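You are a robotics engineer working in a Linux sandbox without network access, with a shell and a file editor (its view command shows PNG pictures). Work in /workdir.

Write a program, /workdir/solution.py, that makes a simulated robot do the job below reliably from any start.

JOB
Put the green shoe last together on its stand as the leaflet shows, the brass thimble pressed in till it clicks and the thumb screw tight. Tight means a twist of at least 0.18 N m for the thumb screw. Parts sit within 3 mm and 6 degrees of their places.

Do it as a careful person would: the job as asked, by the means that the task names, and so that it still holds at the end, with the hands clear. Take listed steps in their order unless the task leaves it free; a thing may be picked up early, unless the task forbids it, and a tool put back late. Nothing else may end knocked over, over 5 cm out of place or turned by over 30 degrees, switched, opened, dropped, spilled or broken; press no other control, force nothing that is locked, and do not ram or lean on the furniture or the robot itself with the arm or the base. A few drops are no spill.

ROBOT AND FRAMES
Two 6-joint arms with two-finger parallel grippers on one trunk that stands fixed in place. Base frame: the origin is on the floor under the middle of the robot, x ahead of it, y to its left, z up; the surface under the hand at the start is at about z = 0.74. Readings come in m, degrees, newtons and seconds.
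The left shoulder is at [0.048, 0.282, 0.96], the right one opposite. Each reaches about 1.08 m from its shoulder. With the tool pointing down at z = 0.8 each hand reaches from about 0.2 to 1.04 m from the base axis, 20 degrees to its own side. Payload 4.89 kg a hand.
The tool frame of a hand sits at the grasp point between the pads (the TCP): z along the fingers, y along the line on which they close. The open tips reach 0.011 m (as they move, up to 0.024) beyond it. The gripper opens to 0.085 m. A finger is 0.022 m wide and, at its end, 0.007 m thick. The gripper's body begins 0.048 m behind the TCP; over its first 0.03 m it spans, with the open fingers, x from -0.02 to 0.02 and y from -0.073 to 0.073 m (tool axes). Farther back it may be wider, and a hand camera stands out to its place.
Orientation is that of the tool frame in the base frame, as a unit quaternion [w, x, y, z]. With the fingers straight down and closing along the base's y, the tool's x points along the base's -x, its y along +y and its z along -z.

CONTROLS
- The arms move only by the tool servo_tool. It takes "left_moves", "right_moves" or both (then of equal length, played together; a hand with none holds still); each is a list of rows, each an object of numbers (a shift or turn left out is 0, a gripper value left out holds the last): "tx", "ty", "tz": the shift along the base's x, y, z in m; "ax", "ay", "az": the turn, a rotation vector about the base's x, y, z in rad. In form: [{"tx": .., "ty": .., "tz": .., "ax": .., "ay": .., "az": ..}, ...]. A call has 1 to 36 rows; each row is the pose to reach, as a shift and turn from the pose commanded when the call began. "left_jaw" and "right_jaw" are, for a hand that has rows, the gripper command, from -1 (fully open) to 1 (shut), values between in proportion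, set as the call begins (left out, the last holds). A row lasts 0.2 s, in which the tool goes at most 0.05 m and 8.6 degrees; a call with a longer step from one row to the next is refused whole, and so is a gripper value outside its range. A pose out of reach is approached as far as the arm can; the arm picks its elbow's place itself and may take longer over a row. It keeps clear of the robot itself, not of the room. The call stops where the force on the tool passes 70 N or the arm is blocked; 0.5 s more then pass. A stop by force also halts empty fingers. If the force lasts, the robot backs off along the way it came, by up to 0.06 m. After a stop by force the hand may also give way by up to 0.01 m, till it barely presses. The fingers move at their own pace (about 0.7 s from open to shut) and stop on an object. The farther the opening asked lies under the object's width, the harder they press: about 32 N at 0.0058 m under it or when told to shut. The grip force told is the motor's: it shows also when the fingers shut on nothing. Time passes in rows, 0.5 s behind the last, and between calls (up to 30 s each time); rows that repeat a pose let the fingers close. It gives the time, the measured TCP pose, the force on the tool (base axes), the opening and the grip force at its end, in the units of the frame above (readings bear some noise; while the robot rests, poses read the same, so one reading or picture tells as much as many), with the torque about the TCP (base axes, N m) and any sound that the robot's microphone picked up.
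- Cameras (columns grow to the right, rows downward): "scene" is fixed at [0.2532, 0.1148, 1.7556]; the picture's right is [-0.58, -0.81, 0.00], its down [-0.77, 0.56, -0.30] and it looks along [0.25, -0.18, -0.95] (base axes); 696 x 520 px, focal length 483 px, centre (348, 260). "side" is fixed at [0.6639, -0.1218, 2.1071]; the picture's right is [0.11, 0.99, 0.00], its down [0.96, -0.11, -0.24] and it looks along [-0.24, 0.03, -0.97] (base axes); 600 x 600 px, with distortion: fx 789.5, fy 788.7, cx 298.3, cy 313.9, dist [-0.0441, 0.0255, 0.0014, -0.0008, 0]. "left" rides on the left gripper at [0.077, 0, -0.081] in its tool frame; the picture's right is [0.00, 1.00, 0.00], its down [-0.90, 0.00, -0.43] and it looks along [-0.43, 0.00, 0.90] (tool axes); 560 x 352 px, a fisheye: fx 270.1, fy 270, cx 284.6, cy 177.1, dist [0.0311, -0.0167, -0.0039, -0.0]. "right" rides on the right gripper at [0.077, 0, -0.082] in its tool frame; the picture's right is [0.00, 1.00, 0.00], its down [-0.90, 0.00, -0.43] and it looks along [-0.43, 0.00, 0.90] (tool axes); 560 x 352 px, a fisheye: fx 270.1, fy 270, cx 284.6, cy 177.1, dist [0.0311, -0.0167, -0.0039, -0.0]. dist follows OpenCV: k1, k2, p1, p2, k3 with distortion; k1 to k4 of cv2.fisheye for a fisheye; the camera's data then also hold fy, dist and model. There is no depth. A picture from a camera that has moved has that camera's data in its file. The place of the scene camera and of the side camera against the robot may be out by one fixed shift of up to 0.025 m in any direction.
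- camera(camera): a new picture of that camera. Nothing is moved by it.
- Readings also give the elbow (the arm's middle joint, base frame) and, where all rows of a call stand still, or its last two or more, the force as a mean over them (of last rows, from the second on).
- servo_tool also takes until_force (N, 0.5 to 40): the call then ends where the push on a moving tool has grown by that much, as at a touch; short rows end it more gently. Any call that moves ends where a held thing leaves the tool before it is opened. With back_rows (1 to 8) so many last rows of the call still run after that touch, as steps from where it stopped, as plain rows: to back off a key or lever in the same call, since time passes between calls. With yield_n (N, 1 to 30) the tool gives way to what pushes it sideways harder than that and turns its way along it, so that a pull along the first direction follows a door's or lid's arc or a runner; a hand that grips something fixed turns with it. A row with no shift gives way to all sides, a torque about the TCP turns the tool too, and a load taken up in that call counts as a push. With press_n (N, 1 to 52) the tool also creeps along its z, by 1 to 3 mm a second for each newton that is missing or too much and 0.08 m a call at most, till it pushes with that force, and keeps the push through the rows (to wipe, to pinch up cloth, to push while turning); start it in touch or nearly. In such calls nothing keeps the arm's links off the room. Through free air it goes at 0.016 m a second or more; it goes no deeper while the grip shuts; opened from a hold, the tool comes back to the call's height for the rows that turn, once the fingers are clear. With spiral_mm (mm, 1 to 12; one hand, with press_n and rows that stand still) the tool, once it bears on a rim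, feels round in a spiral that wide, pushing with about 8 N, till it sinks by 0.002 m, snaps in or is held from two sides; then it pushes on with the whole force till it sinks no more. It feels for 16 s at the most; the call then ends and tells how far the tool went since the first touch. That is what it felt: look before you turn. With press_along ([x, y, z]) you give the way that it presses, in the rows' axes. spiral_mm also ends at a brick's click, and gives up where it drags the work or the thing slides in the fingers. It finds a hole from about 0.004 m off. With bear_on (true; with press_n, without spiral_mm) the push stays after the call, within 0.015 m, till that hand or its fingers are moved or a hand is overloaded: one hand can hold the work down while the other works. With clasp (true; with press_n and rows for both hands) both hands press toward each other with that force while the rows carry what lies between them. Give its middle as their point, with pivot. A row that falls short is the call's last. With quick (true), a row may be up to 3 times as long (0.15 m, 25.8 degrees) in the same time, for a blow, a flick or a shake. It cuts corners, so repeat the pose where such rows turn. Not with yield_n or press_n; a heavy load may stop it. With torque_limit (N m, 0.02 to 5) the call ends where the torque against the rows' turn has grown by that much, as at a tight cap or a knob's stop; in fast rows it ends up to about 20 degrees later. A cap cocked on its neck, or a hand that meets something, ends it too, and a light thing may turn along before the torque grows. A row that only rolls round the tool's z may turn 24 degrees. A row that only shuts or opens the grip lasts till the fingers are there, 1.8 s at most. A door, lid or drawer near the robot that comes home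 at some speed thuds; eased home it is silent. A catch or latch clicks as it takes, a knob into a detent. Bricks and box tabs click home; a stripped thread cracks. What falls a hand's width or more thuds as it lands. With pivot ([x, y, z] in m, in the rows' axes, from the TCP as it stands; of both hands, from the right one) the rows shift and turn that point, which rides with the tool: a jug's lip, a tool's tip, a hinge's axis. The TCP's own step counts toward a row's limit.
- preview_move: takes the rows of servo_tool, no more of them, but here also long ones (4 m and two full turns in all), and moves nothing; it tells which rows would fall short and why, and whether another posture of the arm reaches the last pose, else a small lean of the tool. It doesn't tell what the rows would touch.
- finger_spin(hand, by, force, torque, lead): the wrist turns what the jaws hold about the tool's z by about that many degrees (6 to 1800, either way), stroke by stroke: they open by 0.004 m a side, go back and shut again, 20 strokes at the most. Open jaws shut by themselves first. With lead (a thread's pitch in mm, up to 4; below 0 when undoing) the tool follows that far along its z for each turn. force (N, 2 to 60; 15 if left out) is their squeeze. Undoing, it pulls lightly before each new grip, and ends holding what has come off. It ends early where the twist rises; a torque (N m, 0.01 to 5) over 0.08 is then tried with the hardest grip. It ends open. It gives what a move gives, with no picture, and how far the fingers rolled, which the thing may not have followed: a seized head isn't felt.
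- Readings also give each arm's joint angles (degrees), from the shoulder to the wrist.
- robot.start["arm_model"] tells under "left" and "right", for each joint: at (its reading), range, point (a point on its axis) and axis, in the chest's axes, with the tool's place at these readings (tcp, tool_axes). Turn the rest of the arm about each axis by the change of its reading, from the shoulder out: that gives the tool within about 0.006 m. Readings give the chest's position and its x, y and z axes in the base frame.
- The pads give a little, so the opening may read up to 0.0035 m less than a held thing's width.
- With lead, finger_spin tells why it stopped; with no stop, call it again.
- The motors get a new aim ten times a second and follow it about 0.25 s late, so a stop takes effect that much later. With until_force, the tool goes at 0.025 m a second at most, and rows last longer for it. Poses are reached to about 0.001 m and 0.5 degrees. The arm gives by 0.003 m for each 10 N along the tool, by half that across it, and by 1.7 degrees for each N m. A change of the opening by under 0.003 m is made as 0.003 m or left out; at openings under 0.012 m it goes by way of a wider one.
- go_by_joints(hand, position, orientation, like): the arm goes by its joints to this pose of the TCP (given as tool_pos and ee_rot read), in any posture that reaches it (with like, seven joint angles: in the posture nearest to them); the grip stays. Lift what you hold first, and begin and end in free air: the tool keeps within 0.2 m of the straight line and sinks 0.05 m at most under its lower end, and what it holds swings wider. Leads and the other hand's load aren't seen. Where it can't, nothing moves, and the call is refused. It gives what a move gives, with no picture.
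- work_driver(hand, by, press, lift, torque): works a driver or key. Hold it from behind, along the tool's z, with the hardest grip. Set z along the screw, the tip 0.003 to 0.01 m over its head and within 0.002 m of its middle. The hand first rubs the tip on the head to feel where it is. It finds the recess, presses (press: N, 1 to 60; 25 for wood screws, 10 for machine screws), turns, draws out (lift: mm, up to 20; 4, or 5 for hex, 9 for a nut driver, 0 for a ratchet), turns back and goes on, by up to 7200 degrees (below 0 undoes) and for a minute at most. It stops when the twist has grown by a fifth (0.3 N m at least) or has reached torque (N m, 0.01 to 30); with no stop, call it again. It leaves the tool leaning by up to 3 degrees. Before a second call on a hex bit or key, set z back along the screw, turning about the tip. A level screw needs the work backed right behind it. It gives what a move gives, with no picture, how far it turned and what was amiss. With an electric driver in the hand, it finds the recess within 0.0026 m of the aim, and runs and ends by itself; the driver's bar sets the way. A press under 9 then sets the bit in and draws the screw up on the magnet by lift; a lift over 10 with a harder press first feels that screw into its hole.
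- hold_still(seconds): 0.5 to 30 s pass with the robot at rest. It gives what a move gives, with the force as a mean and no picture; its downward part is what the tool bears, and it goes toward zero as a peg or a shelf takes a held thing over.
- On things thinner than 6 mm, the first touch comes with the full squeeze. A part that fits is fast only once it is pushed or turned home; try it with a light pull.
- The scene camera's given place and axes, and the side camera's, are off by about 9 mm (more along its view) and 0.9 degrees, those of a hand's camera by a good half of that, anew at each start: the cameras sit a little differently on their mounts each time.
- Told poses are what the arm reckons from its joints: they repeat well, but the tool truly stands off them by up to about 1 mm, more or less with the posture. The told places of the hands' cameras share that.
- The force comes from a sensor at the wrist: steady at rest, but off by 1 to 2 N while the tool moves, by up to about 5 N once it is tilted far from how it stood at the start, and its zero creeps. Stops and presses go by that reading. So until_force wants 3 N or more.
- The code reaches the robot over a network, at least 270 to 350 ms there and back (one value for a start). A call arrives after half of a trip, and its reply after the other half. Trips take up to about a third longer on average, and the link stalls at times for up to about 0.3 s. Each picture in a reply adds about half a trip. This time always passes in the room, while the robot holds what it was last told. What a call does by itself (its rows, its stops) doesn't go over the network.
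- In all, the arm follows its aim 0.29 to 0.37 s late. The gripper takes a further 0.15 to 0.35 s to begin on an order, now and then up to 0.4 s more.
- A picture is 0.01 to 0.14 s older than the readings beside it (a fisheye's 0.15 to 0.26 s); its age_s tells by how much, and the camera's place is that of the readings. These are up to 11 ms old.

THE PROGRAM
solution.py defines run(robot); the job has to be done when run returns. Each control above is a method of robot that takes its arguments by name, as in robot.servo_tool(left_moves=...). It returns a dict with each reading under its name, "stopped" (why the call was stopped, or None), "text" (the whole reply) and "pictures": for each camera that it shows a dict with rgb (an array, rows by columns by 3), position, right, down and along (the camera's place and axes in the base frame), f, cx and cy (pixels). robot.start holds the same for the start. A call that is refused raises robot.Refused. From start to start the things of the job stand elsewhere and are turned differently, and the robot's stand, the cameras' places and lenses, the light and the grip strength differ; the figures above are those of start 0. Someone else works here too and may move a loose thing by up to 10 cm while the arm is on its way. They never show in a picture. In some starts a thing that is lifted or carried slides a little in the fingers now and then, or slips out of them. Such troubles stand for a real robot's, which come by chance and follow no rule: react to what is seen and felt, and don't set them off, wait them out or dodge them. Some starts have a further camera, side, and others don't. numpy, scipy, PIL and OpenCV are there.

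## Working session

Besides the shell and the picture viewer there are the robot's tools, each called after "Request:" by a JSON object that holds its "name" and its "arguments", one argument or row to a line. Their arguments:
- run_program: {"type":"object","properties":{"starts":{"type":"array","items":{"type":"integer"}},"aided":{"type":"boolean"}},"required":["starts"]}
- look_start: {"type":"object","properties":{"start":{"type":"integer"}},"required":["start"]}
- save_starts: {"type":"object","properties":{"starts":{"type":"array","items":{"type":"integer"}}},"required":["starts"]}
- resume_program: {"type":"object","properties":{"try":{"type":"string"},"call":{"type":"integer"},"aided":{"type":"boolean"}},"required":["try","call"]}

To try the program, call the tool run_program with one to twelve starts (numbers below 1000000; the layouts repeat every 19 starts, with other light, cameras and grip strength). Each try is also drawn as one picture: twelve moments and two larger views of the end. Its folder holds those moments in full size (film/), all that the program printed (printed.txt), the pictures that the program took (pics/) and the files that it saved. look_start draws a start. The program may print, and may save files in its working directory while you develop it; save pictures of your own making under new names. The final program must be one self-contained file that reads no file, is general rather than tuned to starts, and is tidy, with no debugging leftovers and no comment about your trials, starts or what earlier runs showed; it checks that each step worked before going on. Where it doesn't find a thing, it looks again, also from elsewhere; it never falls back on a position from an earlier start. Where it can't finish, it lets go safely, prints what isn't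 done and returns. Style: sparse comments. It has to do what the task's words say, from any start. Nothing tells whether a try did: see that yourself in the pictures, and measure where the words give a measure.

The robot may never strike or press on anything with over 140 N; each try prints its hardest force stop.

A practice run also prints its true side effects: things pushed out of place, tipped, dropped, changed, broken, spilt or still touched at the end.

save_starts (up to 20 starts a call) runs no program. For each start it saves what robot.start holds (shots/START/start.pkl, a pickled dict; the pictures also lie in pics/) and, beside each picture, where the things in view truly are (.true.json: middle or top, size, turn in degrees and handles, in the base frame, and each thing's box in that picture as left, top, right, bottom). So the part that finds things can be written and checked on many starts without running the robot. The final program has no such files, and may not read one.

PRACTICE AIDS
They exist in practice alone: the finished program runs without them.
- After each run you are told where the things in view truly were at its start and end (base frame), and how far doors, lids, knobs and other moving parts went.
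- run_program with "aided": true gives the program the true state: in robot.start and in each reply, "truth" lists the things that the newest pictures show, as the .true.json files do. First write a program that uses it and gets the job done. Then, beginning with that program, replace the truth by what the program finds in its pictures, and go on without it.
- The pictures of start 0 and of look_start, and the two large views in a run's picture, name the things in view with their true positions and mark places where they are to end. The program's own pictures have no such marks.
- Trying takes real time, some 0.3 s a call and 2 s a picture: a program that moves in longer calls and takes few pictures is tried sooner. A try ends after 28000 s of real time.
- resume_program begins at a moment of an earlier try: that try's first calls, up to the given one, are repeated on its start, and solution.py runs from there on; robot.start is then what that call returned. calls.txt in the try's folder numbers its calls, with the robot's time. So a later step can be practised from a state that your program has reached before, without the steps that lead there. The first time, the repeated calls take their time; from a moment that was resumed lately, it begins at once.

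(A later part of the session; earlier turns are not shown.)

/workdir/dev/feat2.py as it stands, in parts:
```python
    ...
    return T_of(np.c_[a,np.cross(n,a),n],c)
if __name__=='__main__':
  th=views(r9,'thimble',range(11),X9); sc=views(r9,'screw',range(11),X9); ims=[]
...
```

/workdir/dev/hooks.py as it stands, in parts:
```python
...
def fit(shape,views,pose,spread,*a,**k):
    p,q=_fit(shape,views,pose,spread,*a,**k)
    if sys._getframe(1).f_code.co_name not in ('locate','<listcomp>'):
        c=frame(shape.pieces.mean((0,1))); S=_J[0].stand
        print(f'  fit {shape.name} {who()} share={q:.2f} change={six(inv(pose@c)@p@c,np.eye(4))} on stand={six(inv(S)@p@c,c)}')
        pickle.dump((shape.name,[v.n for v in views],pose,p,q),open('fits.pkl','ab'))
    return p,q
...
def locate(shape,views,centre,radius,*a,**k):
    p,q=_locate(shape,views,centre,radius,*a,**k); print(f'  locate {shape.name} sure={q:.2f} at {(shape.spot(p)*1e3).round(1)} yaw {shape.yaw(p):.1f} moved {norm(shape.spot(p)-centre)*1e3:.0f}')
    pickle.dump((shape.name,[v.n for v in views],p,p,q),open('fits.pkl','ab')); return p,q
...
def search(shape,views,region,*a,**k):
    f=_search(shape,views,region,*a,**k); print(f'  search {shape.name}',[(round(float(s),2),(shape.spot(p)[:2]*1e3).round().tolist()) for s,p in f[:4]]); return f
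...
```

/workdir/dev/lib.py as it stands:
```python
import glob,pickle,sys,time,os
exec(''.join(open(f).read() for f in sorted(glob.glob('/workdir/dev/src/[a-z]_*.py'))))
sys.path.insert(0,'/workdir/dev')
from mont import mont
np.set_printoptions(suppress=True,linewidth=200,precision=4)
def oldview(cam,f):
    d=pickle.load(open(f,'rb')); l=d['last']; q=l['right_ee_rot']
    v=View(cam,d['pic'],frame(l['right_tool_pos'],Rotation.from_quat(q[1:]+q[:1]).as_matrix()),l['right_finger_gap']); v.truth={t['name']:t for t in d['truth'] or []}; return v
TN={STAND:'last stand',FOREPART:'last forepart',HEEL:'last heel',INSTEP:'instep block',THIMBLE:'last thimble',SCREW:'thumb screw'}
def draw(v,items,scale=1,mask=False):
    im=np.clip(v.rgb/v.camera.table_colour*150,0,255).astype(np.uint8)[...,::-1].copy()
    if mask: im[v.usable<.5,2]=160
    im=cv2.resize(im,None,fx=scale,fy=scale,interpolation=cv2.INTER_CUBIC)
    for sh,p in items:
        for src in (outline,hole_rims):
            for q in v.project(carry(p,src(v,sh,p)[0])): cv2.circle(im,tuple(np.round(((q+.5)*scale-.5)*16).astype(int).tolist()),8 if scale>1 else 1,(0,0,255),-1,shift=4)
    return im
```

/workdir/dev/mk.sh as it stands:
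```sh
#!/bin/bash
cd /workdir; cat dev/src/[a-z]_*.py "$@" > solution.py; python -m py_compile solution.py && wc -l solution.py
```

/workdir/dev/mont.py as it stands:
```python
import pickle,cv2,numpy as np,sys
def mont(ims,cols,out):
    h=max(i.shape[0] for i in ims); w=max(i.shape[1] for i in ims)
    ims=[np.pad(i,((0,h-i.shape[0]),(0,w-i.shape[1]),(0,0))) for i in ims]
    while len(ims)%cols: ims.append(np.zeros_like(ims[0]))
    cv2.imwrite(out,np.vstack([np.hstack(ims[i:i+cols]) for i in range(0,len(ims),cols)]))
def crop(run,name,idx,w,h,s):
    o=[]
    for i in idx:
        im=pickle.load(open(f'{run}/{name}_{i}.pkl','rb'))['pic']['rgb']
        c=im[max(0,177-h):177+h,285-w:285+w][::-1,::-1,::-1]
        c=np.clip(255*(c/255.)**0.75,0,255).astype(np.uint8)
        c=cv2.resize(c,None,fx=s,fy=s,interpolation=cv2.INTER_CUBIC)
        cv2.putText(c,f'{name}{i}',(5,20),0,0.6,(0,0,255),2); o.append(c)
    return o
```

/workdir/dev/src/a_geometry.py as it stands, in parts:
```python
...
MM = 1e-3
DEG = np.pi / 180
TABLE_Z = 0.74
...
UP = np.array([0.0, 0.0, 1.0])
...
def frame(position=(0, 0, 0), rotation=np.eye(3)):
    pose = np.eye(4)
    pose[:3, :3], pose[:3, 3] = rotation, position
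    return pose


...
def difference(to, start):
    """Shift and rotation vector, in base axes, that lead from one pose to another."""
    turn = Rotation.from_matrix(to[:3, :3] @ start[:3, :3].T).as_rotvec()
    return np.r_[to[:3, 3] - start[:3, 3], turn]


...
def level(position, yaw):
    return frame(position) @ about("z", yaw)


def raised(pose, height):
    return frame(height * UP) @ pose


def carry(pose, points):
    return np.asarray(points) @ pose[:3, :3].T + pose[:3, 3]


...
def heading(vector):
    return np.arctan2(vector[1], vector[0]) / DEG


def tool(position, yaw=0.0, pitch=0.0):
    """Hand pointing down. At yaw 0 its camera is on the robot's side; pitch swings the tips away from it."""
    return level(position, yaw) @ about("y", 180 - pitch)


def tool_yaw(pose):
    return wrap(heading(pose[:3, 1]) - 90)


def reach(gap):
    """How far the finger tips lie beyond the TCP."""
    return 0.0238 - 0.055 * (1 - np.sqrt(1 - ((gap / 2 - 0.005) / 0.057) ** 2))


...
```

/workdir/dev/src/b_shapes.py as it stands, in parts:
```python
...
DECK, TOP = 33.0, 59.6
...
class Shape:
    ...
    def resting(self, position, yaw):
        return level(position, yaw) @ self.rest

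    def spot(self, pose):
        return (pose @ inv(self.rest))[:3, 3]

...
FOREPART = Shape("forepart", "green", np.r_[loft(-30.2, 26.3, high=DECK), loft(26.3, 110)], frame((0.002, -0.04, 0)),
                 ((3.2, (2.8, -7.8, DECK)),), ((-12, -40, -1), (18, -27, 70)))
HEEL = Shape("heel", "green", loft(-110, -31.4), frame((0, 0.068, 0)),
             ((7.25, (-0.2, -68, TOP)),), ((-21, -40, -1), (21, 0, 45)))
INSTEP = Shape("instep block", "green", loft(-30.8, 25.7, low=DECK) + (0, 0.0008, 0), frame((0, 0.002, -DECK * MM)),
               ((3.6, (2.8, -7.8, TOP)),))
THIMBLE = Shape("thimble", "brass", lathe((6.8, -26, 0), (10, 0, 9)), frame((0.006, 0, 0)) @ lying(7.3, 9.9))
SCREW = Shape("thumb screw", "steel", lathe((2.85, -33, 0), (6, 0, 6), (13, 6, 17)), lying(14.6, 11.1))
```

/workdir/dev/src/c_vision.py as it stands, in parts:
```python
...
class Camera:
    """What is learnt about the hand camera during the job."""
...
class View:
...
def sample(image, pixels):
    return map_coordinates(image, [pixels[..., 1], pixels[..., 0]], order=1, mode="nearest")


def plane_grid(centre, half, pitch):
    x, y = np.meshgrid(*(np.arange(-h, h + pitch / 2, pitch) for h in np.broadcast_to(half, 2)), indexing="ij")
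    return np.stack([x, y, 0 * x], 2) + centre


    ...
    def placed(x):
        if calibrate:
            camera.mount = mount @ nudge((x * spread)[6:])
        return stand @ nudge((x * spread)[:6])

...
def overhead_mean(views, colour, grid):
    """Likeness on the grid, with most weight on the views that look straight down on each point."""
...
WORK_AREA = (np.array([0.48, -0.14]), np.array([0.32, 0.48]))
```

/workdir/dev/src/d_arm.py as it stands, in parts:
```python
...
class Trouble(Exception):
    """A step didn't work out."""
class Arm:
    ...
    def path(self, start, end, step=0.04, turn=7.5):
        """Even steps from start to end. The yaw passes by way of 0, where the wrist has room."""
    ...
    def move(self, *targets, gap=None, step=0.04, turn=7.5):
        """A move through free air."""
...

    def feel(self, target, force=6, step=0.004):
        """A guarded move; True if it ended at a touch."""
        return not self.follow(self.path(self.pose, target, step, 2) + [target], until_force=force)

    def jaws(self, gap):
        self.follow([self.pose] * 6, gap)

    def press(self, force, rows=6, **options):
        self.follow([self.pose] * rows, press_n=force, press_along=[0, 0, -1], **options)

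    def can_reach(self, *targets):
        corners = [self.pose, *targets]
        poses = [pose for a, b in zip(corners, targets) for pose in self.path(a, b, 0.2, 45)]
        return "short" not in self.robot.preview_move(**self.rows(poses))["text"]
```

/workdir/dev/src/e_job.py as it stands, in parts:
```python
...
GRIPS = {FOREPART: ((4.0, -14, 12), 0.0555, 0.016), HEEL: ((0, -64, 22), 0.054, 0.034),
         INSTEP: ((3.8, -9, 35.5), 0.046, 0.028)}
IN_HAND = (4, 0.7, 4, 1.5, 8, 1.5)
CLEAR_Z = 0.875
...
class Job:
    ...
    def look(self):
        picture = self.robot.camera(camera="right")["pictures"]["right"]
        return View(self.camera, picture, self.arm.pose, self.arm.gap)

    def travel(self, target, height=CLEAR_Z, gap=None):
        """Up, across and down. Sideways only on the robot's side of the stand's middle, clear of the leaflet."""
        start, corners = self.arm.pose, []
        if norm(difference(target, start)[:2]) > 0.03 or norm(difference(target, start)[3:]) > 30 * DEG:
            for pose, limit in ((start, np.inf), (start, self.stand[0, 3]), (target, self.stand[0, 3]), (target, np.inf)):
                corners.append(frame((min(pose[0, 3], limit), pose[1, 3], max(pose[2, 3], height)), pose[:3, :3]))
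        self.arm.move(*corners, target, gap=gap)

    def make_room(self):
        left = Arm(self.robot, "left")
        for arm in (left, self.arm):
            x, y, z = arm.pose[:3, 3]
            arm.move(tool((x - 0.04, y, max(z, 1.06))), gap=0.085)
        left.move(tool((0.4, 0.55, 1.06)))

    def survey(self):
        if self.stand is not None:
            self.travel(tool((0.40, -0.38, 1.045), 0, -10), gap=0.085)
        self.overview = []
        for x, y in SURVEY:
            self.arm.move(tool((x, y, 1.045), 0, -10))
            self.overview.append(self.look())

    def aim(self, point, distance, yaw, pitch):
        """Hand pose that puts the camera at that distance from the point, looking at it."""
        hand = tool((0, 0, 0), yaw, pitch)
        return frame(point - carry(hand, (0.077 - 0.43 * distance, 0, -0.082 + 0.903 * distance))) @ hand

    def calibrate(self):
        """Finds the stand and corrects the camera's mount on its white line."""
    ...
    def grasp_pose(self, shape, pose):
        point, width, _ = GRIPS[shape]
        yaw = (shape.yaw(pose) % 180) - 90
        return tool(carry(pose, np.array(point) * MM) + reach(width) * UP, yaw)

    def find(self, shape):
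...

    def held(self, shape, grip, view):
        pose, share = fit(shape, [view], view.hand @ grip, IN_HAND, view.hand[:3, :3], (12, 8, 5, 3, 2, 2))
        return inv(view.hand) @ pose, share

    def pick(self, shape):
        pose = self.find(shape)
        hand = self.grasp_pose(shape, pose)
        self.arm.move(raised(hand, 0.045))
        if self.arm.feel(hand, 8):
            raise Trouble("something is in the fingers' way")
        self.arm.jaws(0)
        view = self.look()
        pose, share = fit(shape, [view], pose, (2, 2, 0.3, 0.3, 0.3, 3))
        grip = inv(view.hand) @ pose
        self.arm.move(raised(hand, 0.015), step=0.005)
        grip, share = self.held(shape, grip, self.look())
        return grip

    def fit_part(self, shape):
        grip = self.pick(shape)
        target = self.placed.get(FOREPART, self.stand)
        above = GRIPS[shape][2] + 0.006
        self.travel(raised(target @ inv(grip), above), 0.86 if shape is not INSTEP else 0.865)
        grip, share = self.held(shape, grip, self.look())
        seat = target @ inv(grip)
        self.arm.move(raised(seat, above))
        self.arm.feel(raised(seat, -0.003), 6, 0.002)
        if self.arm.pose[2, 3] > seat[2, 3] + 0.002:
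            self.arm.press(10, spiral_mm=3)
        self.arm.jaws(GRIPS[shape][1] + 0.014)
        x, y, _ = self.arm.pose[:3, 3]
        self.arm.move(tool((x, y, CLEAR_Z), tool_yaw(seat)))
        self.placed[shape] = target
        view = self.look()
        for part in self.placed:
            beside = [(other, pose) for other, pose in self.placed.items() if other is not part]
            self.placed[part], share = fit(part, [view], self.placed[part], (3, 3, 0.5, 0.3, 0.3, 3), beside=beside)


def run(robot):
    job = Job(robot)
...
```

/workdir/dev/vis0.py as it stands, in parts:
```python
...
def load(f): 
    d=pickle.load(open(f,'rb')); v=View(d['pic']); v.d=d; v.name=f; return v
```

```bash
cd /workdir; cut -c1-220 runs/008_start0/printed.txt | sed -n 12,42p; cat > dev/show.py <<'E'
from lib import *
SH={s.name:s for s in TN}
def view(r,n,cam=None):
    d=pickle.load(open(f'{r}/v{n:03d}.pkl','rb'))
    if cam is None: cam=Camera(); cam.mount=d['mount']; cam.table_colour=d['colour']
    v=View(cam,d['pic'],d['hand'],d['gap']); v.d=d; v.n=n; v.truth={t['name']:t for t in d['truth'] or []}; return v
def fits(r):
    o=[]
    if not os.path.exists(f'{r}/fits.pkl'): return o
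    f=open(f'{r}/fits.pkl','rb')
    while True:
        try: o.append(pickle.load(f))
        except EOFError: return o
def rundir(a): return glob.glob(f'/workdir/runs/{a}*')[0]
if __name__=='__main__':
    r=rundir(sys.argv[1]); F=fits(r); ims=[]; args=[a for a in sys.argv[2:] if a[0]!='-']; z='-z' in sys.argv
    for n in map(int,args):
        v=view(r,n); it=[(SH[f[0]],f[3]) for f in F if n in f[1]] if '-n' not in sys.argv else []
        if (v.camera.table_colour==1).all(): v.camera.table_colour=np.float32([150]*3)
        im=draw(v,it,2 if z else 1,'-m' in sys.argv)
        if z: im=im[100:660,280:840].copy()
        cv2.putText(im,f"{n} {v.d['who'][:30]}",(5,15),0,0.5,(0,255,255),1); ims.append(im)
    mont(ims,min(3,len(ims)),'/workdir/view/a.png')
E
cd dev; python show.py 008 18 19 20 23 24 25 15 21 26 -z
```

```text
  look 10 calibrate
  look 11 calibrate
  line share=0.97 at [546.2 -71.5 748.5] yaw 169.4 mount [0. 0. 0. 0. 0. 0.]
  line share=0.35 at [525.7 -42.5 786.7] yaw -11.5 mount [0. 0. 0. 0. 0. 0.]
  line share=0.99 at [542.6 -76.  759.1] yaw 170.0 mount [ -4.9   1.5 -11.2   0.1   0.1  -0.6]
  search forepart [(0.92, [390.0, -318.0]), (0.48, [357.0, 94.0]), (0.29, [353.0, 162.0])]
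  look 12 find<pick<fit_part
  locate forepart sure=0.91 at [ 393.  -322.2  740.6] yaw 54.3 moved 5
  64s pick<fit_part {'until_force': 8} ok=True off=[-0.  -0.1 -0.  -0.1  0.1  0.1] z=0.7719 F=[-0.2, 0.0, 0.1] gap=0.0764
  67s pick<fit_part {} ok=True off=[ 0.  -0.1  0.2  0.   0.   0. ] z=0.7721 F=[0.0, -0.5, 0.5] gap=0.055
  look 13 pick<fit_part
  fit forepart pick<fit_part share=0.96 change=[-0.5  0.5  0.6 -0.  -0.  -0.5] on stand=[ 116.   214.9  -17.7   -0.2    0.2 -116.3]
  look 14 pick<fit_part
  fit forepart held<pick<fit_part share=0.96 change=[-0.1 -0.2 -4.3 -4.5 -0.2 -0. ] on stand=[ 115.9  214.4   -7.3   -3.3    4.9 -116.2]
  look 15 fit_part
  fit forepart held<fit_part share=0.93 change=[ 1.   0.3 -1.3 -2.1  0.  -0. ] on stand=[ 1.7  0.5 20.4 -2.3 -0.2 -0.2]
  82s fit_part {'until_force': 6} ok=False off=[ 0.4  0.3  3.9 -0.2  0.1 -0.1] z=0.7890 F=[0.3, -0.2, -1.3] gap=0.055
  84s fit_part {} ok=True off=[ 0.  -0.1  0.  -0.  -0.  -0.2] z=0.7890 F=[0.5, 0.1, 0.5] gap=0.0698
  look 16 fit_part
  fit forepart fit_part share=0.80 change=[-0.1 -0.   0.6 -0.1 -0.  -0. ] on stand=[-0.1 -0.   0.6 -0.1 -0.  -0. ]
  search heel [(0.87, [381.0, 84.0]), (0.63, [423.0, -333.0]), (0.59, [375.0, -306.0]), (0.52, [336.0, 195.0])]
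  look 17 find<pick<fit_part
  locate heel sure=0.88 at [383.7  82.5 740.8] yaw 61.2 moved 3
  100s pick<fit_part {'until_force': 8} ok=True off=[ 0.9  0.2  0.3  0.   0.  -0.2] z=0.7826 F=[-0.3, 0.0, 0.2] gap=0.0741
  103s pick<fit_part {} ok=True off=[0.  0.  0.2 0.  0.  0. ] z=0.7828 F=[-0.1, 0.1, 0.4] gap=0.0526
  look 18 pick<fit_part
  fit heel pick<fit_part share=0.89 change=[0.  0.3 0.2 0.2 0.1 0.2] on stand=[ 170.7  -42.6  -18.8    0.2   -0.  -108.6]
  look 19 pick<fit_part
  fit heel held<pick<fit_part share=0.86 change=[ 0.3  0.4  0.5  0.5 -0.   0.1] on stand=[ 172.1  -42.7   -4.8    0.5   -0.5 -108. ]
  look 20 fit_part
  fit heel held<fit_part share=0.90 change=[ 0.6  0.2  0.3 -0.1 -0.   0.2] on stand=[ 0.8  0.6 41.6 -0.1  0.   0.2]
```

View /workdir/view/a.png

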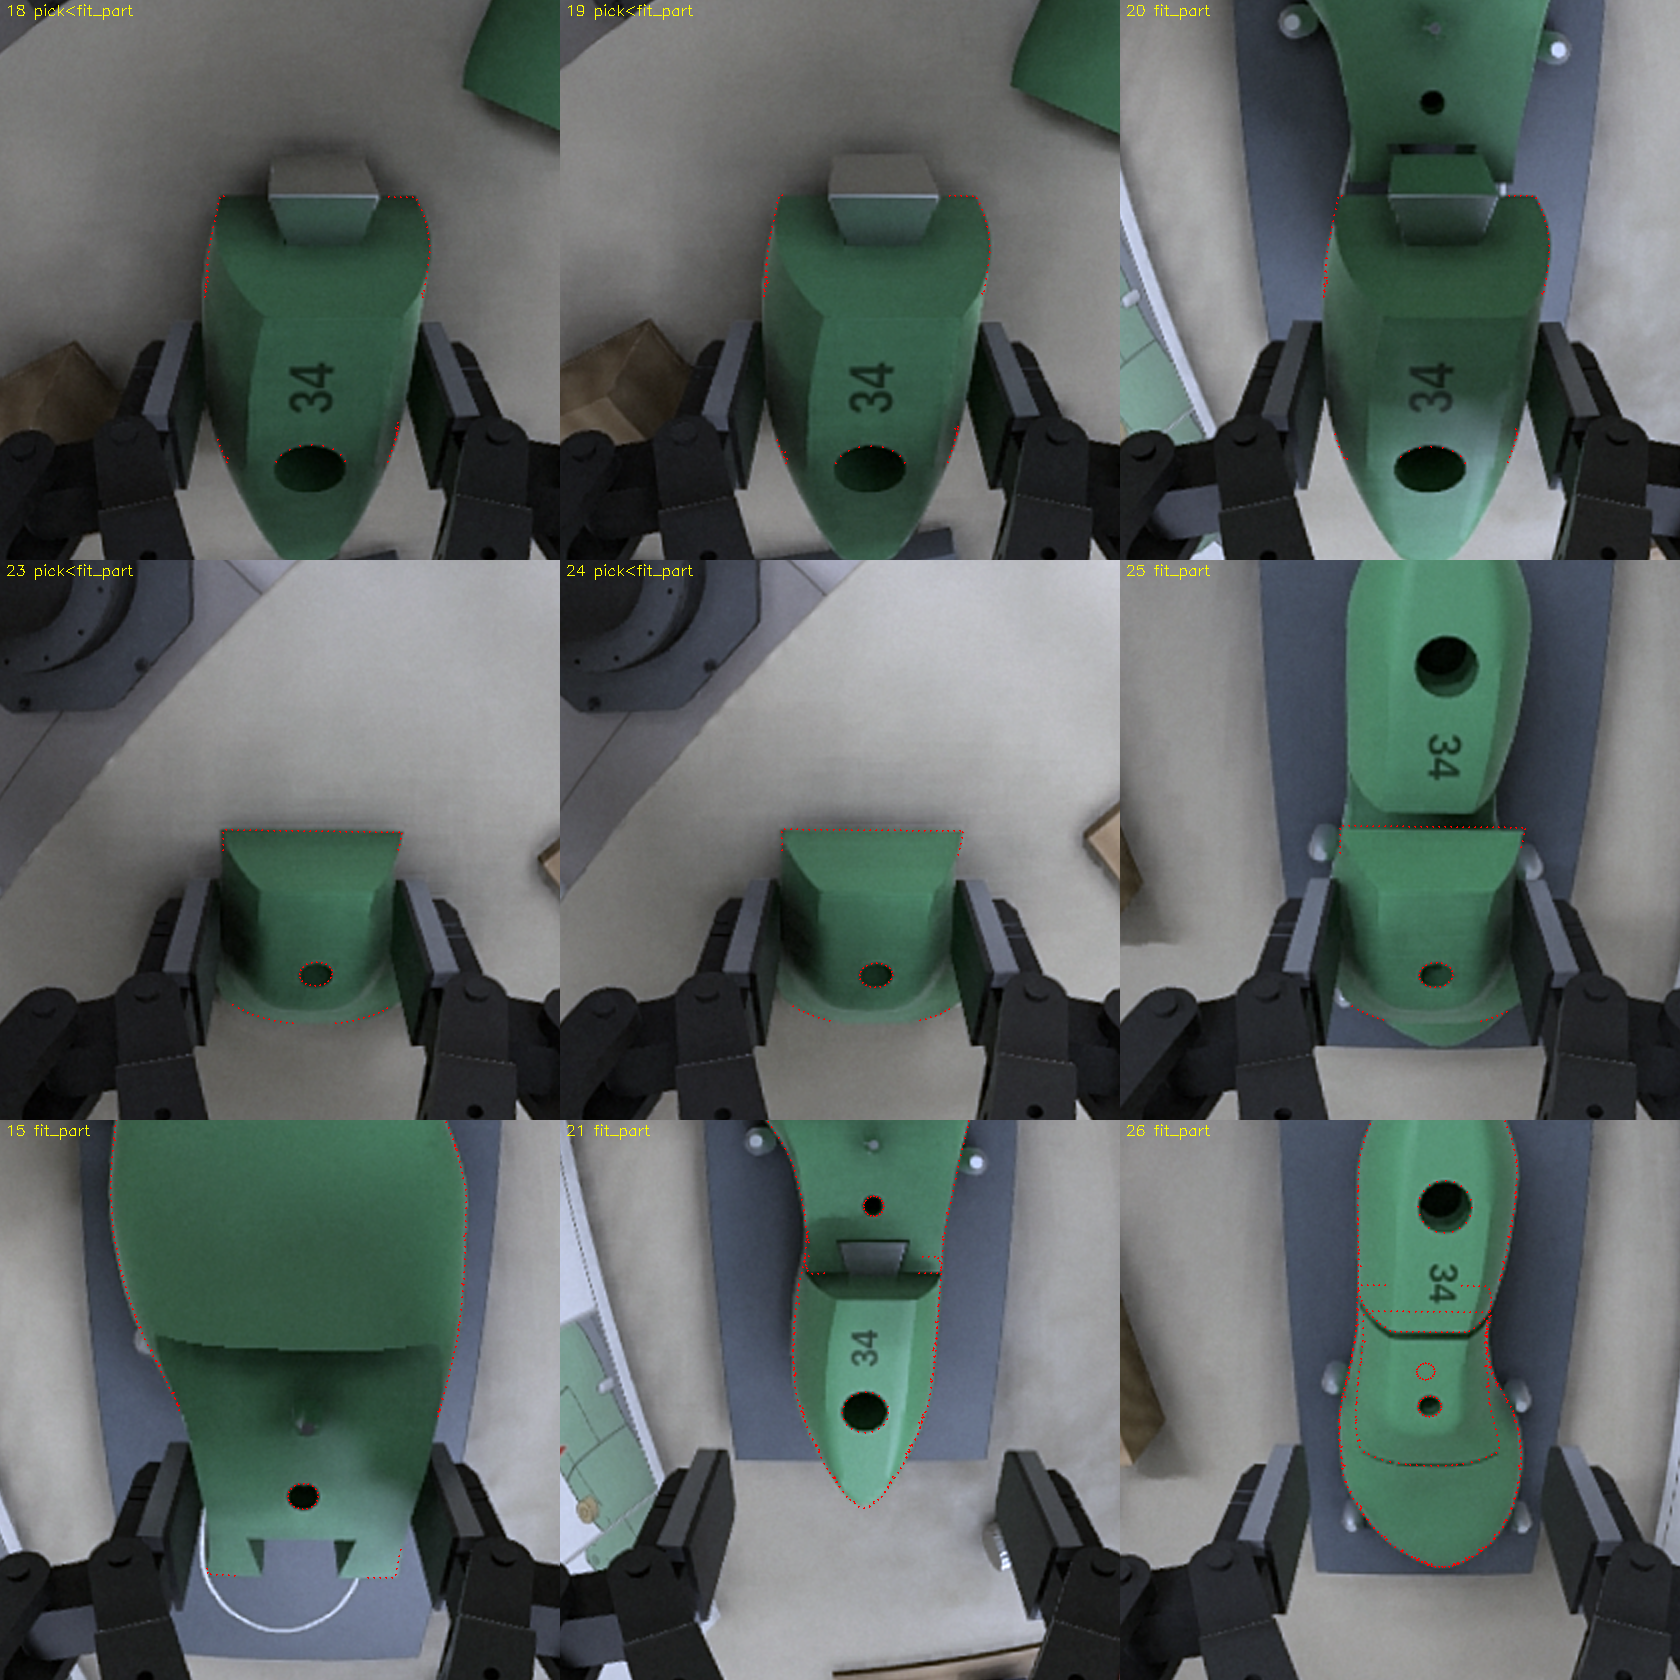

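```bash
cd /workdir/dev/src
python - <<'E'
s=open('d_arm.py').read()
s=s.replace('''    def feel(self''','''    def settle(self, target):
        """Takes out what is left of the error after a move."""
        self.move(target, step=0.01)
        for _ in range(2):
            if norm(difference(target, self.pose)[:3]) > 0.25 * MM:
                self.move(target)

    def feel(self''')
open('d_arm.py','w').write(s)
s=open('e_job.py').read()
s=s[:s.index("    def held(")]+'''    def held(self, shape, grip, view):
        """The part's pose in the hand: as it was, unless the picture shows that it has slid."""
        axes, pose = view.hand[:3, :3], view.hand @ grip
        _, still = fit(shape, [view], pose, (0.2, 0.3, 0.2, 0.3, 0.3, 0.3), axes, (3, 2))
        moved, share = fit(shape, [view], pose, IN_HAND, axes, (12, 8, 5, 3, 2, 2))
        return (grip, still) if still > 0.85 * share else (inv(view.hand) @ moved, share)

    def pick(self, shape):
        pose = self.find(shape)
        hand = self.grasp_pose(shape, pose)
        self.arm.move(raised(hand, 0.045))
        if self.arm.feel(hand, 8):
            raise Trouble("something is in the fingers' way")
        self.arm.jaws(0)
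        view = self.look()
        pose, share = fit(shape, [view], pose, (2, 2, 0.1, 0.2, 0.2, 3))
        grip = inv(view.hand) @ pose
        self.arm.move(raised(hand, 0.015), step=0.005)
        grip, share = self.held(shape, grip, self.look())
        return grip

    def inspect(self):
        views = []
        for yaw in sorted((-50, 50), key=lambda yaw: abs(yaw - tool_yaw(self.arm.pose))):
            self.arm.move(self.aim(carry(self.stand, (0, 0, 0.03)), 0.2, yaw, -15))
            views.append(self.look())
        for part in self.placed:
            beside = [(other, pose) for other, pose in self.placed.items() if other is not part]
            self.placed[part], share = fit(part, views, self.placed[part], (3, 3, 1, 0.3, 0.3, 3), beside=beside)

    def fit_part(self, shape):
        grip = self.pick(shape)
        target = self.placed.get(FOREPART, self.stand).copy()
        target = level((*target[:2, 3], self.stand[2, 3] + 0.0008), heading(target[:3, 0]))
        above = GRIPS[shape][2]
        self.travel(raised(target @ inv(grip), above + 0.01), 0.86 if shape is not INSTEP else 0.865)
        grip, share = self.held(shape, grip, self.look())
        seat = target @ inv(grip)
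        self.arm.settle(raised(seat, above + 0.001))
        self.arm.feel(raised(seat, -0.003), 6, 0.002)
        if self.arm.pose[2, 3] > seat[2, 3] + 0.002:
            self.arm.press(10, spiral_mm=3)
        self.arm.jaws(GRIPS[shape][1] + 0.014)
        x, y, _ = self.arm.pose[:3, 3]
        self.arm.move(tool((x, y, CLEAR_Z), tool_yaw(seat)))
        self.placed[shape] = target
        self.inspect()

    def find_pin(self, shape, guesses):
        for guess in guesses:
            yaw = (shape.yaw(guess) + 90) % 180 - 90
            self.travel(self.aim(shape.spot(guess), 0.19, yaw, 0), gap=0.05)
            pose, sure = locate(shape, [self.look()], shape.spot(guess), 0.05)
            if sure > 0.4:
                return pose
        raise Trouble(f"the {shape.name} wasn't found")

    def free_place(self):
        """Spot and heading with bare table from the pin's tip to behind the slanting hand."""
        grid = plane_grid(np.r_[WORK_AREA[0], TABLE_Z], WORK_AREA[1], 0.004)
        room = 0.004 * cv2.distanceTransform(np.uint8(overhead_mean(self.overview, "table", grid) > 0.4), cv2.DIST_L2, 5)

        def worth(place):
            x, y, yaw = place
            lane = carry(level((x, y, 0), yaw), np.outer(np.linspace(-0.01, 0.16, 9), (1, 0, 0)))
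            least = sample(room, (lane - grid[0, 0])[:, 1::-1] / 0.004).min()
            return min(least, 0.09) - 0.05 * np.hypot(x - 0.48, y + 0.3)

        x, y, yaw = max(((x, y, yaw) for x in np.arange(0.38, 0.63, 0.02) for y in np.arange(-0.4, -0.15, 0.02)
                         for yaw in (-90, -70, -50)), key=worth)
        return np.array([x, y, TABLE_Z]), yaw

    def lay_out(self, shape, pose):
        head, width = PINS[shape][:2]
        yaw = (shape.yaw(pose) + 90) % 180 - 90
        hand = tool((*carry(pose, head * UP)[:2], TABLE_Z + 0.002 + reach(width)), yaw)
        self.arm.move(raised(hand, 0.05), gap=width + 0.012)
        if self.arm.feel(hand, 5):
            raise Trouble("something is in the fingers' way")
        self.arm.jaws(0)
        self.look()
        grip = inv(self.arm.pose) @ pose
        target = shape.resting(*self.free_place())
        self.travel(raised(target @ inv(grip), 0.02))
        self.look()
        self.arm.feel(raised(target @ inv(grip), -0.001), 3, 0.002)
        self.arm.jaws(width + 0.012)
        self.arm.move(raised(self.arm.pose, 0.06))
        return target

    def set_pin(self, shape, part):
        head, width, length, depth = PINS[shape]
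        pose = self.find_pin(shape, [pose for _, pose in search(shape, self.overview, WORK_AREA)])
        pose = self.find_pin(shape, [self.lay_out(shape, pose)])
        slant = tool((0, 0, 0), shape.yaw(pose), -40)
        hand = frame(carry(pose, head * UP) - carry(slant, (-0.0045 if shape is THIMBLE else -0.002, 0, reach(width) - 0.0055))) @ slant
        self.arm.move(hand @ frame((0, 0, -0.04)), gap=width + 0.014)
        self.look()
        self.arm.move(hand @ frame((0, 0, -0.01)))
        self.arm.feel(hand, 4, 0.002)
        self.look()
        self.arm.jaws(0)
        self.look()
        grip = inv(self.arm.pose) @ pose
        grip[1, 3] = 0
        self.arm.move(raised(self.arm.pose, 0.02), step=0.005)
        self.look()
        mouth = carry(self.placed[part], np.array(part.holes[0][1]) * MM)
        mouth[2] = self.stand[2, 3] + TOP * MM + 0.0008
        pitch = np.arctan2(grip[0, 2], -grip[2, 2]) / -DEG
        def hand_at(yaw, tip):
            turned = tool((0, 0, 0), yaw, pitch)
            return frame(mouth + (length + tip) * UP - carry(turned, grip[:3, 3])) @ turned
        self.arm.move(raised(self.arm.pose, 0.1))
        ok = [yaw for yaw in (-60, -45, -30, -15, 0, 15, 30, 45, 60) if self.arm.can_reach(hand_at(yaw, 0.04), hand_at(yaw, -depth))]
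        print(pitch, ok)
        yaw = min(ok, key=abs)
        self.travel(hand_at(yaw, 0.012), 0.9)
        self.look()
        self.arm.settle(hand_at(yaw, 0.002))
        self.look()
        self.arm.feel(hand_at(yaw, -depth), 4, 0.002)
        self.look()
        if self.arm.pose[2, 3] > hand_at(yaw, -0.004)[2, 3]:
            self.arm.press(8, spiral_mm=3)
            self.look()
        self.arm.jaws(width + 0.014)
        self.look()
        self.arm.move(raised(self.arm.pose, 0.05), step=0.01)
        self.arm.move(tool(mouth + 0.08 * UP, 0))
        self.look()
        return mouth

    def thimble(self):
        mouth = self.set_pin(THIMBLE, HEEL)
        self.arm.move(tool(mouth + 0.06 * UP), gap=0)
        self.arm.feel(tool(mouth + (0.009 + reach(0)) * UP), 4, 0.002)
        for force in (10, 20, 30, 40):
            self.arm.press(force, 8)
            print("head top over mouth", self.arm.pose[2, 3] - reach(0) - mouth[2])
        self.arm.move(tool(mouth + 0.08 * UP))
        self.look()

    def screw(self):
        mouth = self.set_pin(SCREW, INSTEP)
        self.arm.move(tool(mouth + 0.06 * UP), gap=0)
        self.arm.feel(tool(mouth + (0.017 + reach(0)) * UP), 4, 0.002)
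        top = self.arm.pose[2, 3] - reach(0) - mouth[2]
        print("head top over mouth", top)
        self.arm.move(tool(mouth + 0.06 * UP), gap=0.04)
        self.arm.feel(tool(mouth + (top - 0.011 + reach(0.026)) * UP), 4, 0.002)
        for _ in range(3):
            self.arm.reply = self.robot.finger_spin(hand="right", by=1200, lead=1, torque=0.25)
            print(self.arm.pose[:3, 3] * 1e3, tool_yaw(self.arm.pose), [x for x in self.arm.reply["text"].split("\\n") if not x.startswith(("left_", "chest", "right_elb"))])
            self.look()
        self.arm.move(raised(self.arm.pose, 0.06))
        self.inspect()


# Height of the head's middle, its width, the shaft's length and how deep the hand puts it in.
PINS = {THIMBLE: (0.0045, 0.020, 0.026, 0.014), SCREW: (0.0115, 0.026, 0.033, 0.029)}


def run(robot):
    job = Job(robot)
    job.make_room()
    job.calibrate()
    for shape in (FOREPART, HEEL, INSTEP):
        job.fit_part(shape)
    job.survey()
    job.thimble()
    job.screw()
'''
open('e_job.py','w').write(s)
E
cd /workdir; dev/mk.sh dev/hooks.py
```

```text
877 solution.py
```

Request:
{"name": "run_program", "arguments": {
  "starts": [19],
  "aided": true
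}}

```text
start 19: the program crashed; ended at 253 s after 119 calls; force stops 0; side effects: none; picture: runs/009_start19/film.png
truly, at the start (base frame, m): last stand middle [0.543, -0.075, 0.757], turned 170.0 degrees; last forepart middle [0.394, -0.321, 0.762], turned 54.0 degrees; last heel middle [0.381, 0.085, 0.77], turned 62.0 degrees; instep block middle [0.343, 0.189, 0.753], turned -136.0 degrees; last thimble middle [0.33, -0.127, 0.749], turned -171.0 degrees; thumb screw middle [0.482, 0.125, 0.749], turned -180.0 degrees; toe cap middle [0.582, 0.33, 0.757], turned -90.0 degrees; side panel middle [0.507, 0.286, 0.757], turned -90.0 degrees; side panel middle [0.507, 0.374, 0.757], turned 90.0 degrees; overlay board middle [0.495, 0.33, 0.748], turned -90.0 degrees; eyestay middle [0.45, 0.33, 0.757], turned 0.0 degrees; leaflet middle [0.763, -0.047, 0.873], turned -93.0 degrees; eyestay middle [0.4, 0.33, 0.757], turned 0.0 degrees; leaflet middle [0.783, 0.57, 0.873], turned -90.0 degrees
truly, at the end (base frame, m): last stand middle [0.543, -0.075, 0.757], turned 170.0 degrees; last forepart middle [0.539, -0.116, 0.78], turned 170.0 degrees; last heel middle [0.555, -0.01, 0.788], turned 170.0 degrees; instep block middle [0.543, -0.074, 0.804], turned 169.0 degrees; last thimble middle [0.48, -0.298, 0.749], turned 1.0 degrees; thumb screw middle [0.482, 0.125, 0.749], turned -180.0 degrees; parts block middle [0.38, -0.04, 0.761], turned -90.0 degrees; clamp button middle [0.33, 0.51, 0.746], turned -90.0 degrees; stitching pallet middle [0.49, 0.57, 0.752], turned -90.0 degrees; side panel middle [0.507, 0.374, 0.757], turned 90.0 degrees; eyestay middle [0.4, 0.33, 0.757], turned 0.0 degrees; eyestay middle [0.45,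 0.33, 0.757], turned 0.0 degrees; leaflet middle [0.763, -0.047, 0.873], turned -93.0 degrees; overlay board middle [0.495, 0.33, 0.748], turned -90.0 degrees; toe cap middle [0.582, 0.33, 0.757], turned -90.0 degrees; mesh vamp middle [0.49, 0.82, 0.759], turned -90.0 degrees
repart inspect<fit_part share=0.78 change=[-1.2  0.7 -0.5 -0.1 -0.1 -0.3] on stand=[-0.7  1.3  0.3 -0.4 -0.1 -0.6]
  fit heel inspect<fit_part share=0.95 change=[-0.2 -1.   0.3 -0.  -0.   0.5] on stand=[ 0.  -0.4  1.7 -0.2  0.   1. ]
  fit instep block inspect<fit_part share=1.00 change=[-1.4  0.6 -0.   0.  -0.  -0.2] on stand=[-1.1  1.1  0.8 -0.   0.1 -0.5]
  look 31 survey
  look 32 survey
  look 33 survey
  look 34 survey
  look 35 survey
  look 36 survey
  search thimble [(0.66, [329.0, -125.0])]
  look 37 find_pin<set_pin<thimble
  locate thimble sure=0.79 at [ 329.7 -125.2  740. ] yaw 98.8 moved 1
  221s lay_out<set_pin<thimble {'until_force': 5} ok=True off=[-0.5 -0.3  0.3  0.2  0.  -0.3] z=0.7659 F=[-0.5, -0.7, 1.0] gap=0.0323
  224s lay_out<set_pin<thimble {} ok=True off=[ 0.   0.1  0.1  0.  -0.   0.5] z=0.7660 F=[-0.1, -0.5, 1.0] gap=0.0209
  look 38 lay_out<set_pin<thimble
  look 39 lay_out<set_pin<thimble
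  237s lay_out<set_pin<thimble {'until_force': 3} ok=False off=[ 0.   0.1  1.  -0.1 -0.3 -0. ] z=0.7660 F=[-0.1, -1.0, 1.0] gap=0.0209
  239s lay_out<set_pin<thimble {} ok=True off=[-0.1  0.   0.   0.   0.   0. ] z=0.7660 F=[-0.5, -1.1, 0.9] gap=0.0321
  look 40 find_pin<set_pin<thimble
  locate thimble sure=0.83 at [ 479.8 -302.1  739.9] yaw -88.8 moved 2
  253s set_pin<thimble {} ok=False off=[-1.4 23.9  5.7 -7.5 -0.1  0.2] z=0.8035 F=[1.5, -0.6, 0.2] gap=0.034 the right forearm leant on something, up to 47 N hardest press of base, trunk or arm so far: 33 N stops so far: 1 stopped in row 7 (right hand): the arm was blocked (forearm on something outside); the commanded pose is now the measured one
Traceback (most recent call last):
  File "solution.py", line 831, in run
    job.thimble()
    ~~~~~~~~~~~^^
  File "solution.py", line 795, in thimble
    mouth = self.set_pin(THIMBLE, HEEL)
  File "solution.py", line 757, in set_pin
    self.arm.move(hand @ frame((0, 0, -0.04)), gap=width + 0.014)
    ~~~~~~~~~~~~~^^^^^^^^^^^^^^^^^^^^^^^^^^^^^^^^^^^^^^^^^^^^^^^^
  File "solution.py", line 552, in move
    raise Trouble(f"the hand was stopped: {self.reply['stopped']}")
<run_path>.Trouble: the hand was stopped: stopped in row 7 (right hand): the arm was blocked (forearm on something outside); the commanded pose is now the measured one
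```

```bash
cd /workdir; cut -c1-200 runs/009_start19/printed.txt | grep -v "^  look" | sed -n 4,42p; tail -5 runs/009_start19/calls.txt | cut -c1-300; python - <<'E'
import pickle
d=pickle.load(open('shots/0/start.pkl','rb')); import pprint; pprint.pprint(d['arm_model']['right'],width=200)
E
```

```text
  line share=0.99 at [543.3 -75.9 758.5] yaw 170.2 mount [-0.5 -0.2 -0.7  0.1 -0.  -0.1]
  search forepart [(0.92, [394.0, -321.0]), (0.47, [360.0, 91.0]), (0.29, [353.0, 162.0])]
  locate forepart sure=0.90 at [ 393.5 -322.3  740.4] yaw 54.5 moved 1
  61s pick<fit_part {'until_force': 8} ok=True off=[ 0.1 -0.5 -0.3  0.3  0.1 -0. ] z=0.7713 F=[0.0, -1.2, 1.0] gap=0.0764
  64s pick<fit_part {} ok=True off=[0.  0.  0.3 0.  0.  0. ] z=0.7716 F=[-0.2, -1.1, 0.5] gap=0.0547
  fit forepart pick<fit_part share=0.98 change=[-0.6  0.2  0.1 -0.  -0.  -0.2] on stand=[ 117.   214.8  -18.5   -0.3    0.  -115.9]
  fit forepart held<pick<fit_part share=0.99 change=[-0.1  0.   0.2 -0.  -0.  -0. ] on stand=[ 117.5  214.4   -4.    -0.6    0.3 -115.9]
  fit forepart held<pick<fit_part share=0.99 change=[-0.1  0.   0.4  0.1 -0.  -0.1] on stand=[ 117.5  214.4   -3.9   -0.6    0.2 -115.9]
  fit forepart held<fit_part share=0.90 change=[ 0.2  0.2  0.   0.2 -0.1 -0.2] on stand=[ 0.4 -0.  26.5 -0.3  0.1  0. ]
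  fit forepart held<fit_part share=0.95 change=[ 0.1  0.8  0.1 -0.4 -0.3 -0.1] on stand=[ 0.4  0.6 26.6 -0.8 -0.1  0.1]
  81s fit_part {'until_force': 6} ok=False off=[ 0.3 -0.2  2.2 -0.2  0.2  0. ] z=0.7896 F=[-0.1, -0.7, -1.7] gap=0.0547
  84s fit_part {} ok=True off=[0.  0.  0.1 0.  0.  0. ] z=0.7897 F=[-0.6, -0.6, 0.9] gap=0.07
  fit forepart inspect<fit_part share=0.87 change=[ 0.6  0.7  0.1 -0.1 -0.1 -0.6] on stand=[ 0.6  0.7  0.9 -0.1  0.1 -0.6]
  search heel [(0.89, [381.0, 84.0]), (0.63, [420.0, -330.0]), (0.59, [375.0, -306.0]), (0.53, [339.0, 195.0])]
  locate heel sure=0.89 at [357.3  98.3 740.9] yaw 60.6 moved 28
  locate heel sure=0.87 at [356.9  98.5 741.3] yaw 60.5 moved 1
  107s pick<fit_part {'until_force': 8} ok=True off=[-0.1 -0.1 -0.1 -0.  -0.1  0.6] z=0.7828 F=[0.3, -0.8, 0.4] gap=0.0741
  109s pick<fit_part {} ok=True off=[ 0.1  0.2  0.4  0.1 -0.  -0.1] z=0.7832 F=[0.0, -1.0, 2.9] gap=0.0528
  fit heel pick<fit_part share=0.89 change=[ 0.  -0.  -0.   0.  -0.   0.5] on stand=[ 199.9  -54.   -17.6   -0.    -0.1 -109.3]
  fit heel held<pick<fit_part share=0.94 change=[-0.2 -0.1 -0.   0.1 -0.   0.1] on stand=[ 199.4  -53.9   -3.4    0.7    0.  -109.7]
  fit heel held<pick<fit_part share=0.57 change=[-0.8 -1.1 -2.2  2.2  0.1 -0.6] on stand=[ 198.7  -53.    -5.6    2.2   -1.9 -110.3]
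  fit heel held<fit_part share=0.92 change=[ 0.1  0.1 -0.1  0.  -0.1  0.1] on stand=[-0.5  1.6 44.   0.2 -0.2 -0.5]
  fit heel held<fit_part share=0.90 change=[ 0.1  0.2 -0.4  0.5 -0.2  0.1] on stand=[-0.4  1.7 43.7  0.7 -0.4 -0.4]
  128s fit_part {'until_force': 6} ok=False off=[-0.2  0.4  2.9  0.  -0.1 -0. ] z=0.8011 F=[-0.1, -0.2, -1.1] gap=0.0528
  130s fit_part {} ok=True off=[ 0.   0.  -0.1  0.   0.   0. ] z=0.8010 F=[0.1, -0.7, 0.6] gap=0.0687
  fit forepart inspect<fit_part share=0.84 change=[-0.2 -0.2 -0.1 -0.1 -0.1  0.2] on stand=[ 0.5  0.5  0.8 -0.2  0.  -0.3]
  fit heel inspect<fit_part share=0.89 change=[ 0.8 -0.1  0.5 -0.1 -0.1  1.1] on stand=[ 0.2  0.5  1.4 -0.1  0.   0.5]
  search instep block [(0.92, [342.0, 190.0]), (0.58, [389.0, 76.0]), (0.51, [350.0, -309.0]), (0.5, [435.0, -342.0])]
  locate instep block sure=0.93 at [344.1 189.2 740.1] yaw -135.0 moved 2
  151s pick<fit_part {'until_force': 8} ok=True off=[ 0.5  0.4  0.5 -0.2  0.1 -0. ] z=0.7641 F=[0.0, -0.9, -0.1] gap=0.0657
  154s pick<fit_part {} ok=True off=[ 0.   0.1 -0.2  0.1  0.1  0.1] z=0.7639 F=[-0.9, -0.4, 0.2] gap=0.0456
  fit instep block pick<fit_part share=0.98 change=[-0.5  0.4  0.   0.  -0.  -0.4] on stand=[ 237.3 -223.8  -51.7    0.     0.1   54.3]
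  fit instep block held<pick<fit_part share=0.88 change=[-0.2 -0.1  0.1  0.1 -0.  -0.1] on stand=[ 238.2 -223.   -36.9    0.1    0.    54.3]
  fit instep block held<pick<fit_part share=0.97 change=[-0.4 -1.   1.3 -0.2 -0.2 -0.1] on stand=[ 238.9 -223.7  -35.7   -0.2   -0.3   54.2]
  fit instep block held<fit_part share=0.53 change=[-0.3  0.1  0.2  0.1 -0.  -0.1] on stand=[-0.2  0.9 38.6  0.2  0.3 -0.5]
  fit instep block held<fit_part share=0.71 change=[-0.4 -2.   2.7 -0.  -0.1  0.5] on stand=[-0.4 -1.2 41.   0.1  0.3  0.1]
  170s fit_part {'until_force': 6} ok=False off=[ 1.4  0.8 10.9  0.   0.  -0.2] z=0.8213 F=[-1.6, -0.3, 1.2] gap=0.0456
  174s fit_part {'press_n': 10, 'press_along': [0, 0, -1], 'spiral_mm': 3} ok=False off=[ 0.3  0.2 -5.4  0.8 -0.6 -0.1] z=0.8159 F=[-1.7, -0.7, 1.6] gap=0.0452 the right tool went since the first touc
  176s fit_part {} ok=True off=[0. 0. 0. 0. 0. 0.] z=0.8159 F=[-1.3, -0.8, 0.9] gap=0.0596
115 240.9 s servo_tool
116 246.0 s servo_tool
117 249.3 s servo_tool
118 249.7 s camera
119 252.9 s servo_tool
{'at': [-9.87, 21.34, 0.0, 85.03, 106.32, 89.99, -9.78],
 'axis': [[0.0, 0.0, 1.0], [0.1713, 0.9852, 0.0], [0.0, 0.0, 0.0], [0.1713, 0.9852, 0.0], [-0.1713, -0.9852, 0.0], [-0.9852, 0.1713, 0.0009], [-0.0008, 0.0004, -1.0]],
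 'point': [[0.06, -0.42, 0.0], [0.0836, -0.284, 0.0], [0.0836, -0.284, 0.0], [0.2136, -0.4396, 0.3958], [0.5842, -0.5041, 0.2853], [0.6059, -0.3789, 0.2853], [0.7044, -0.396, 0.1853]],
 'range': [[-170.0, 170.0], [-95.0, 112.0], [0.0, 0.0], [2.0, 164.0], [-66.0, 273.0], [-170.0, 170.0], [-175.0, 175.0]],
 'slides': [False, False, False, False, False, False, False],
 'tcp': [0.7042, -0.396, 0.0432],
 'tool_axes': [[-1.0, 0.0014, 0.0008], [0.0014, 1.0, 0.0004], [-0.0008, 0.0004, -1.0]]}
```

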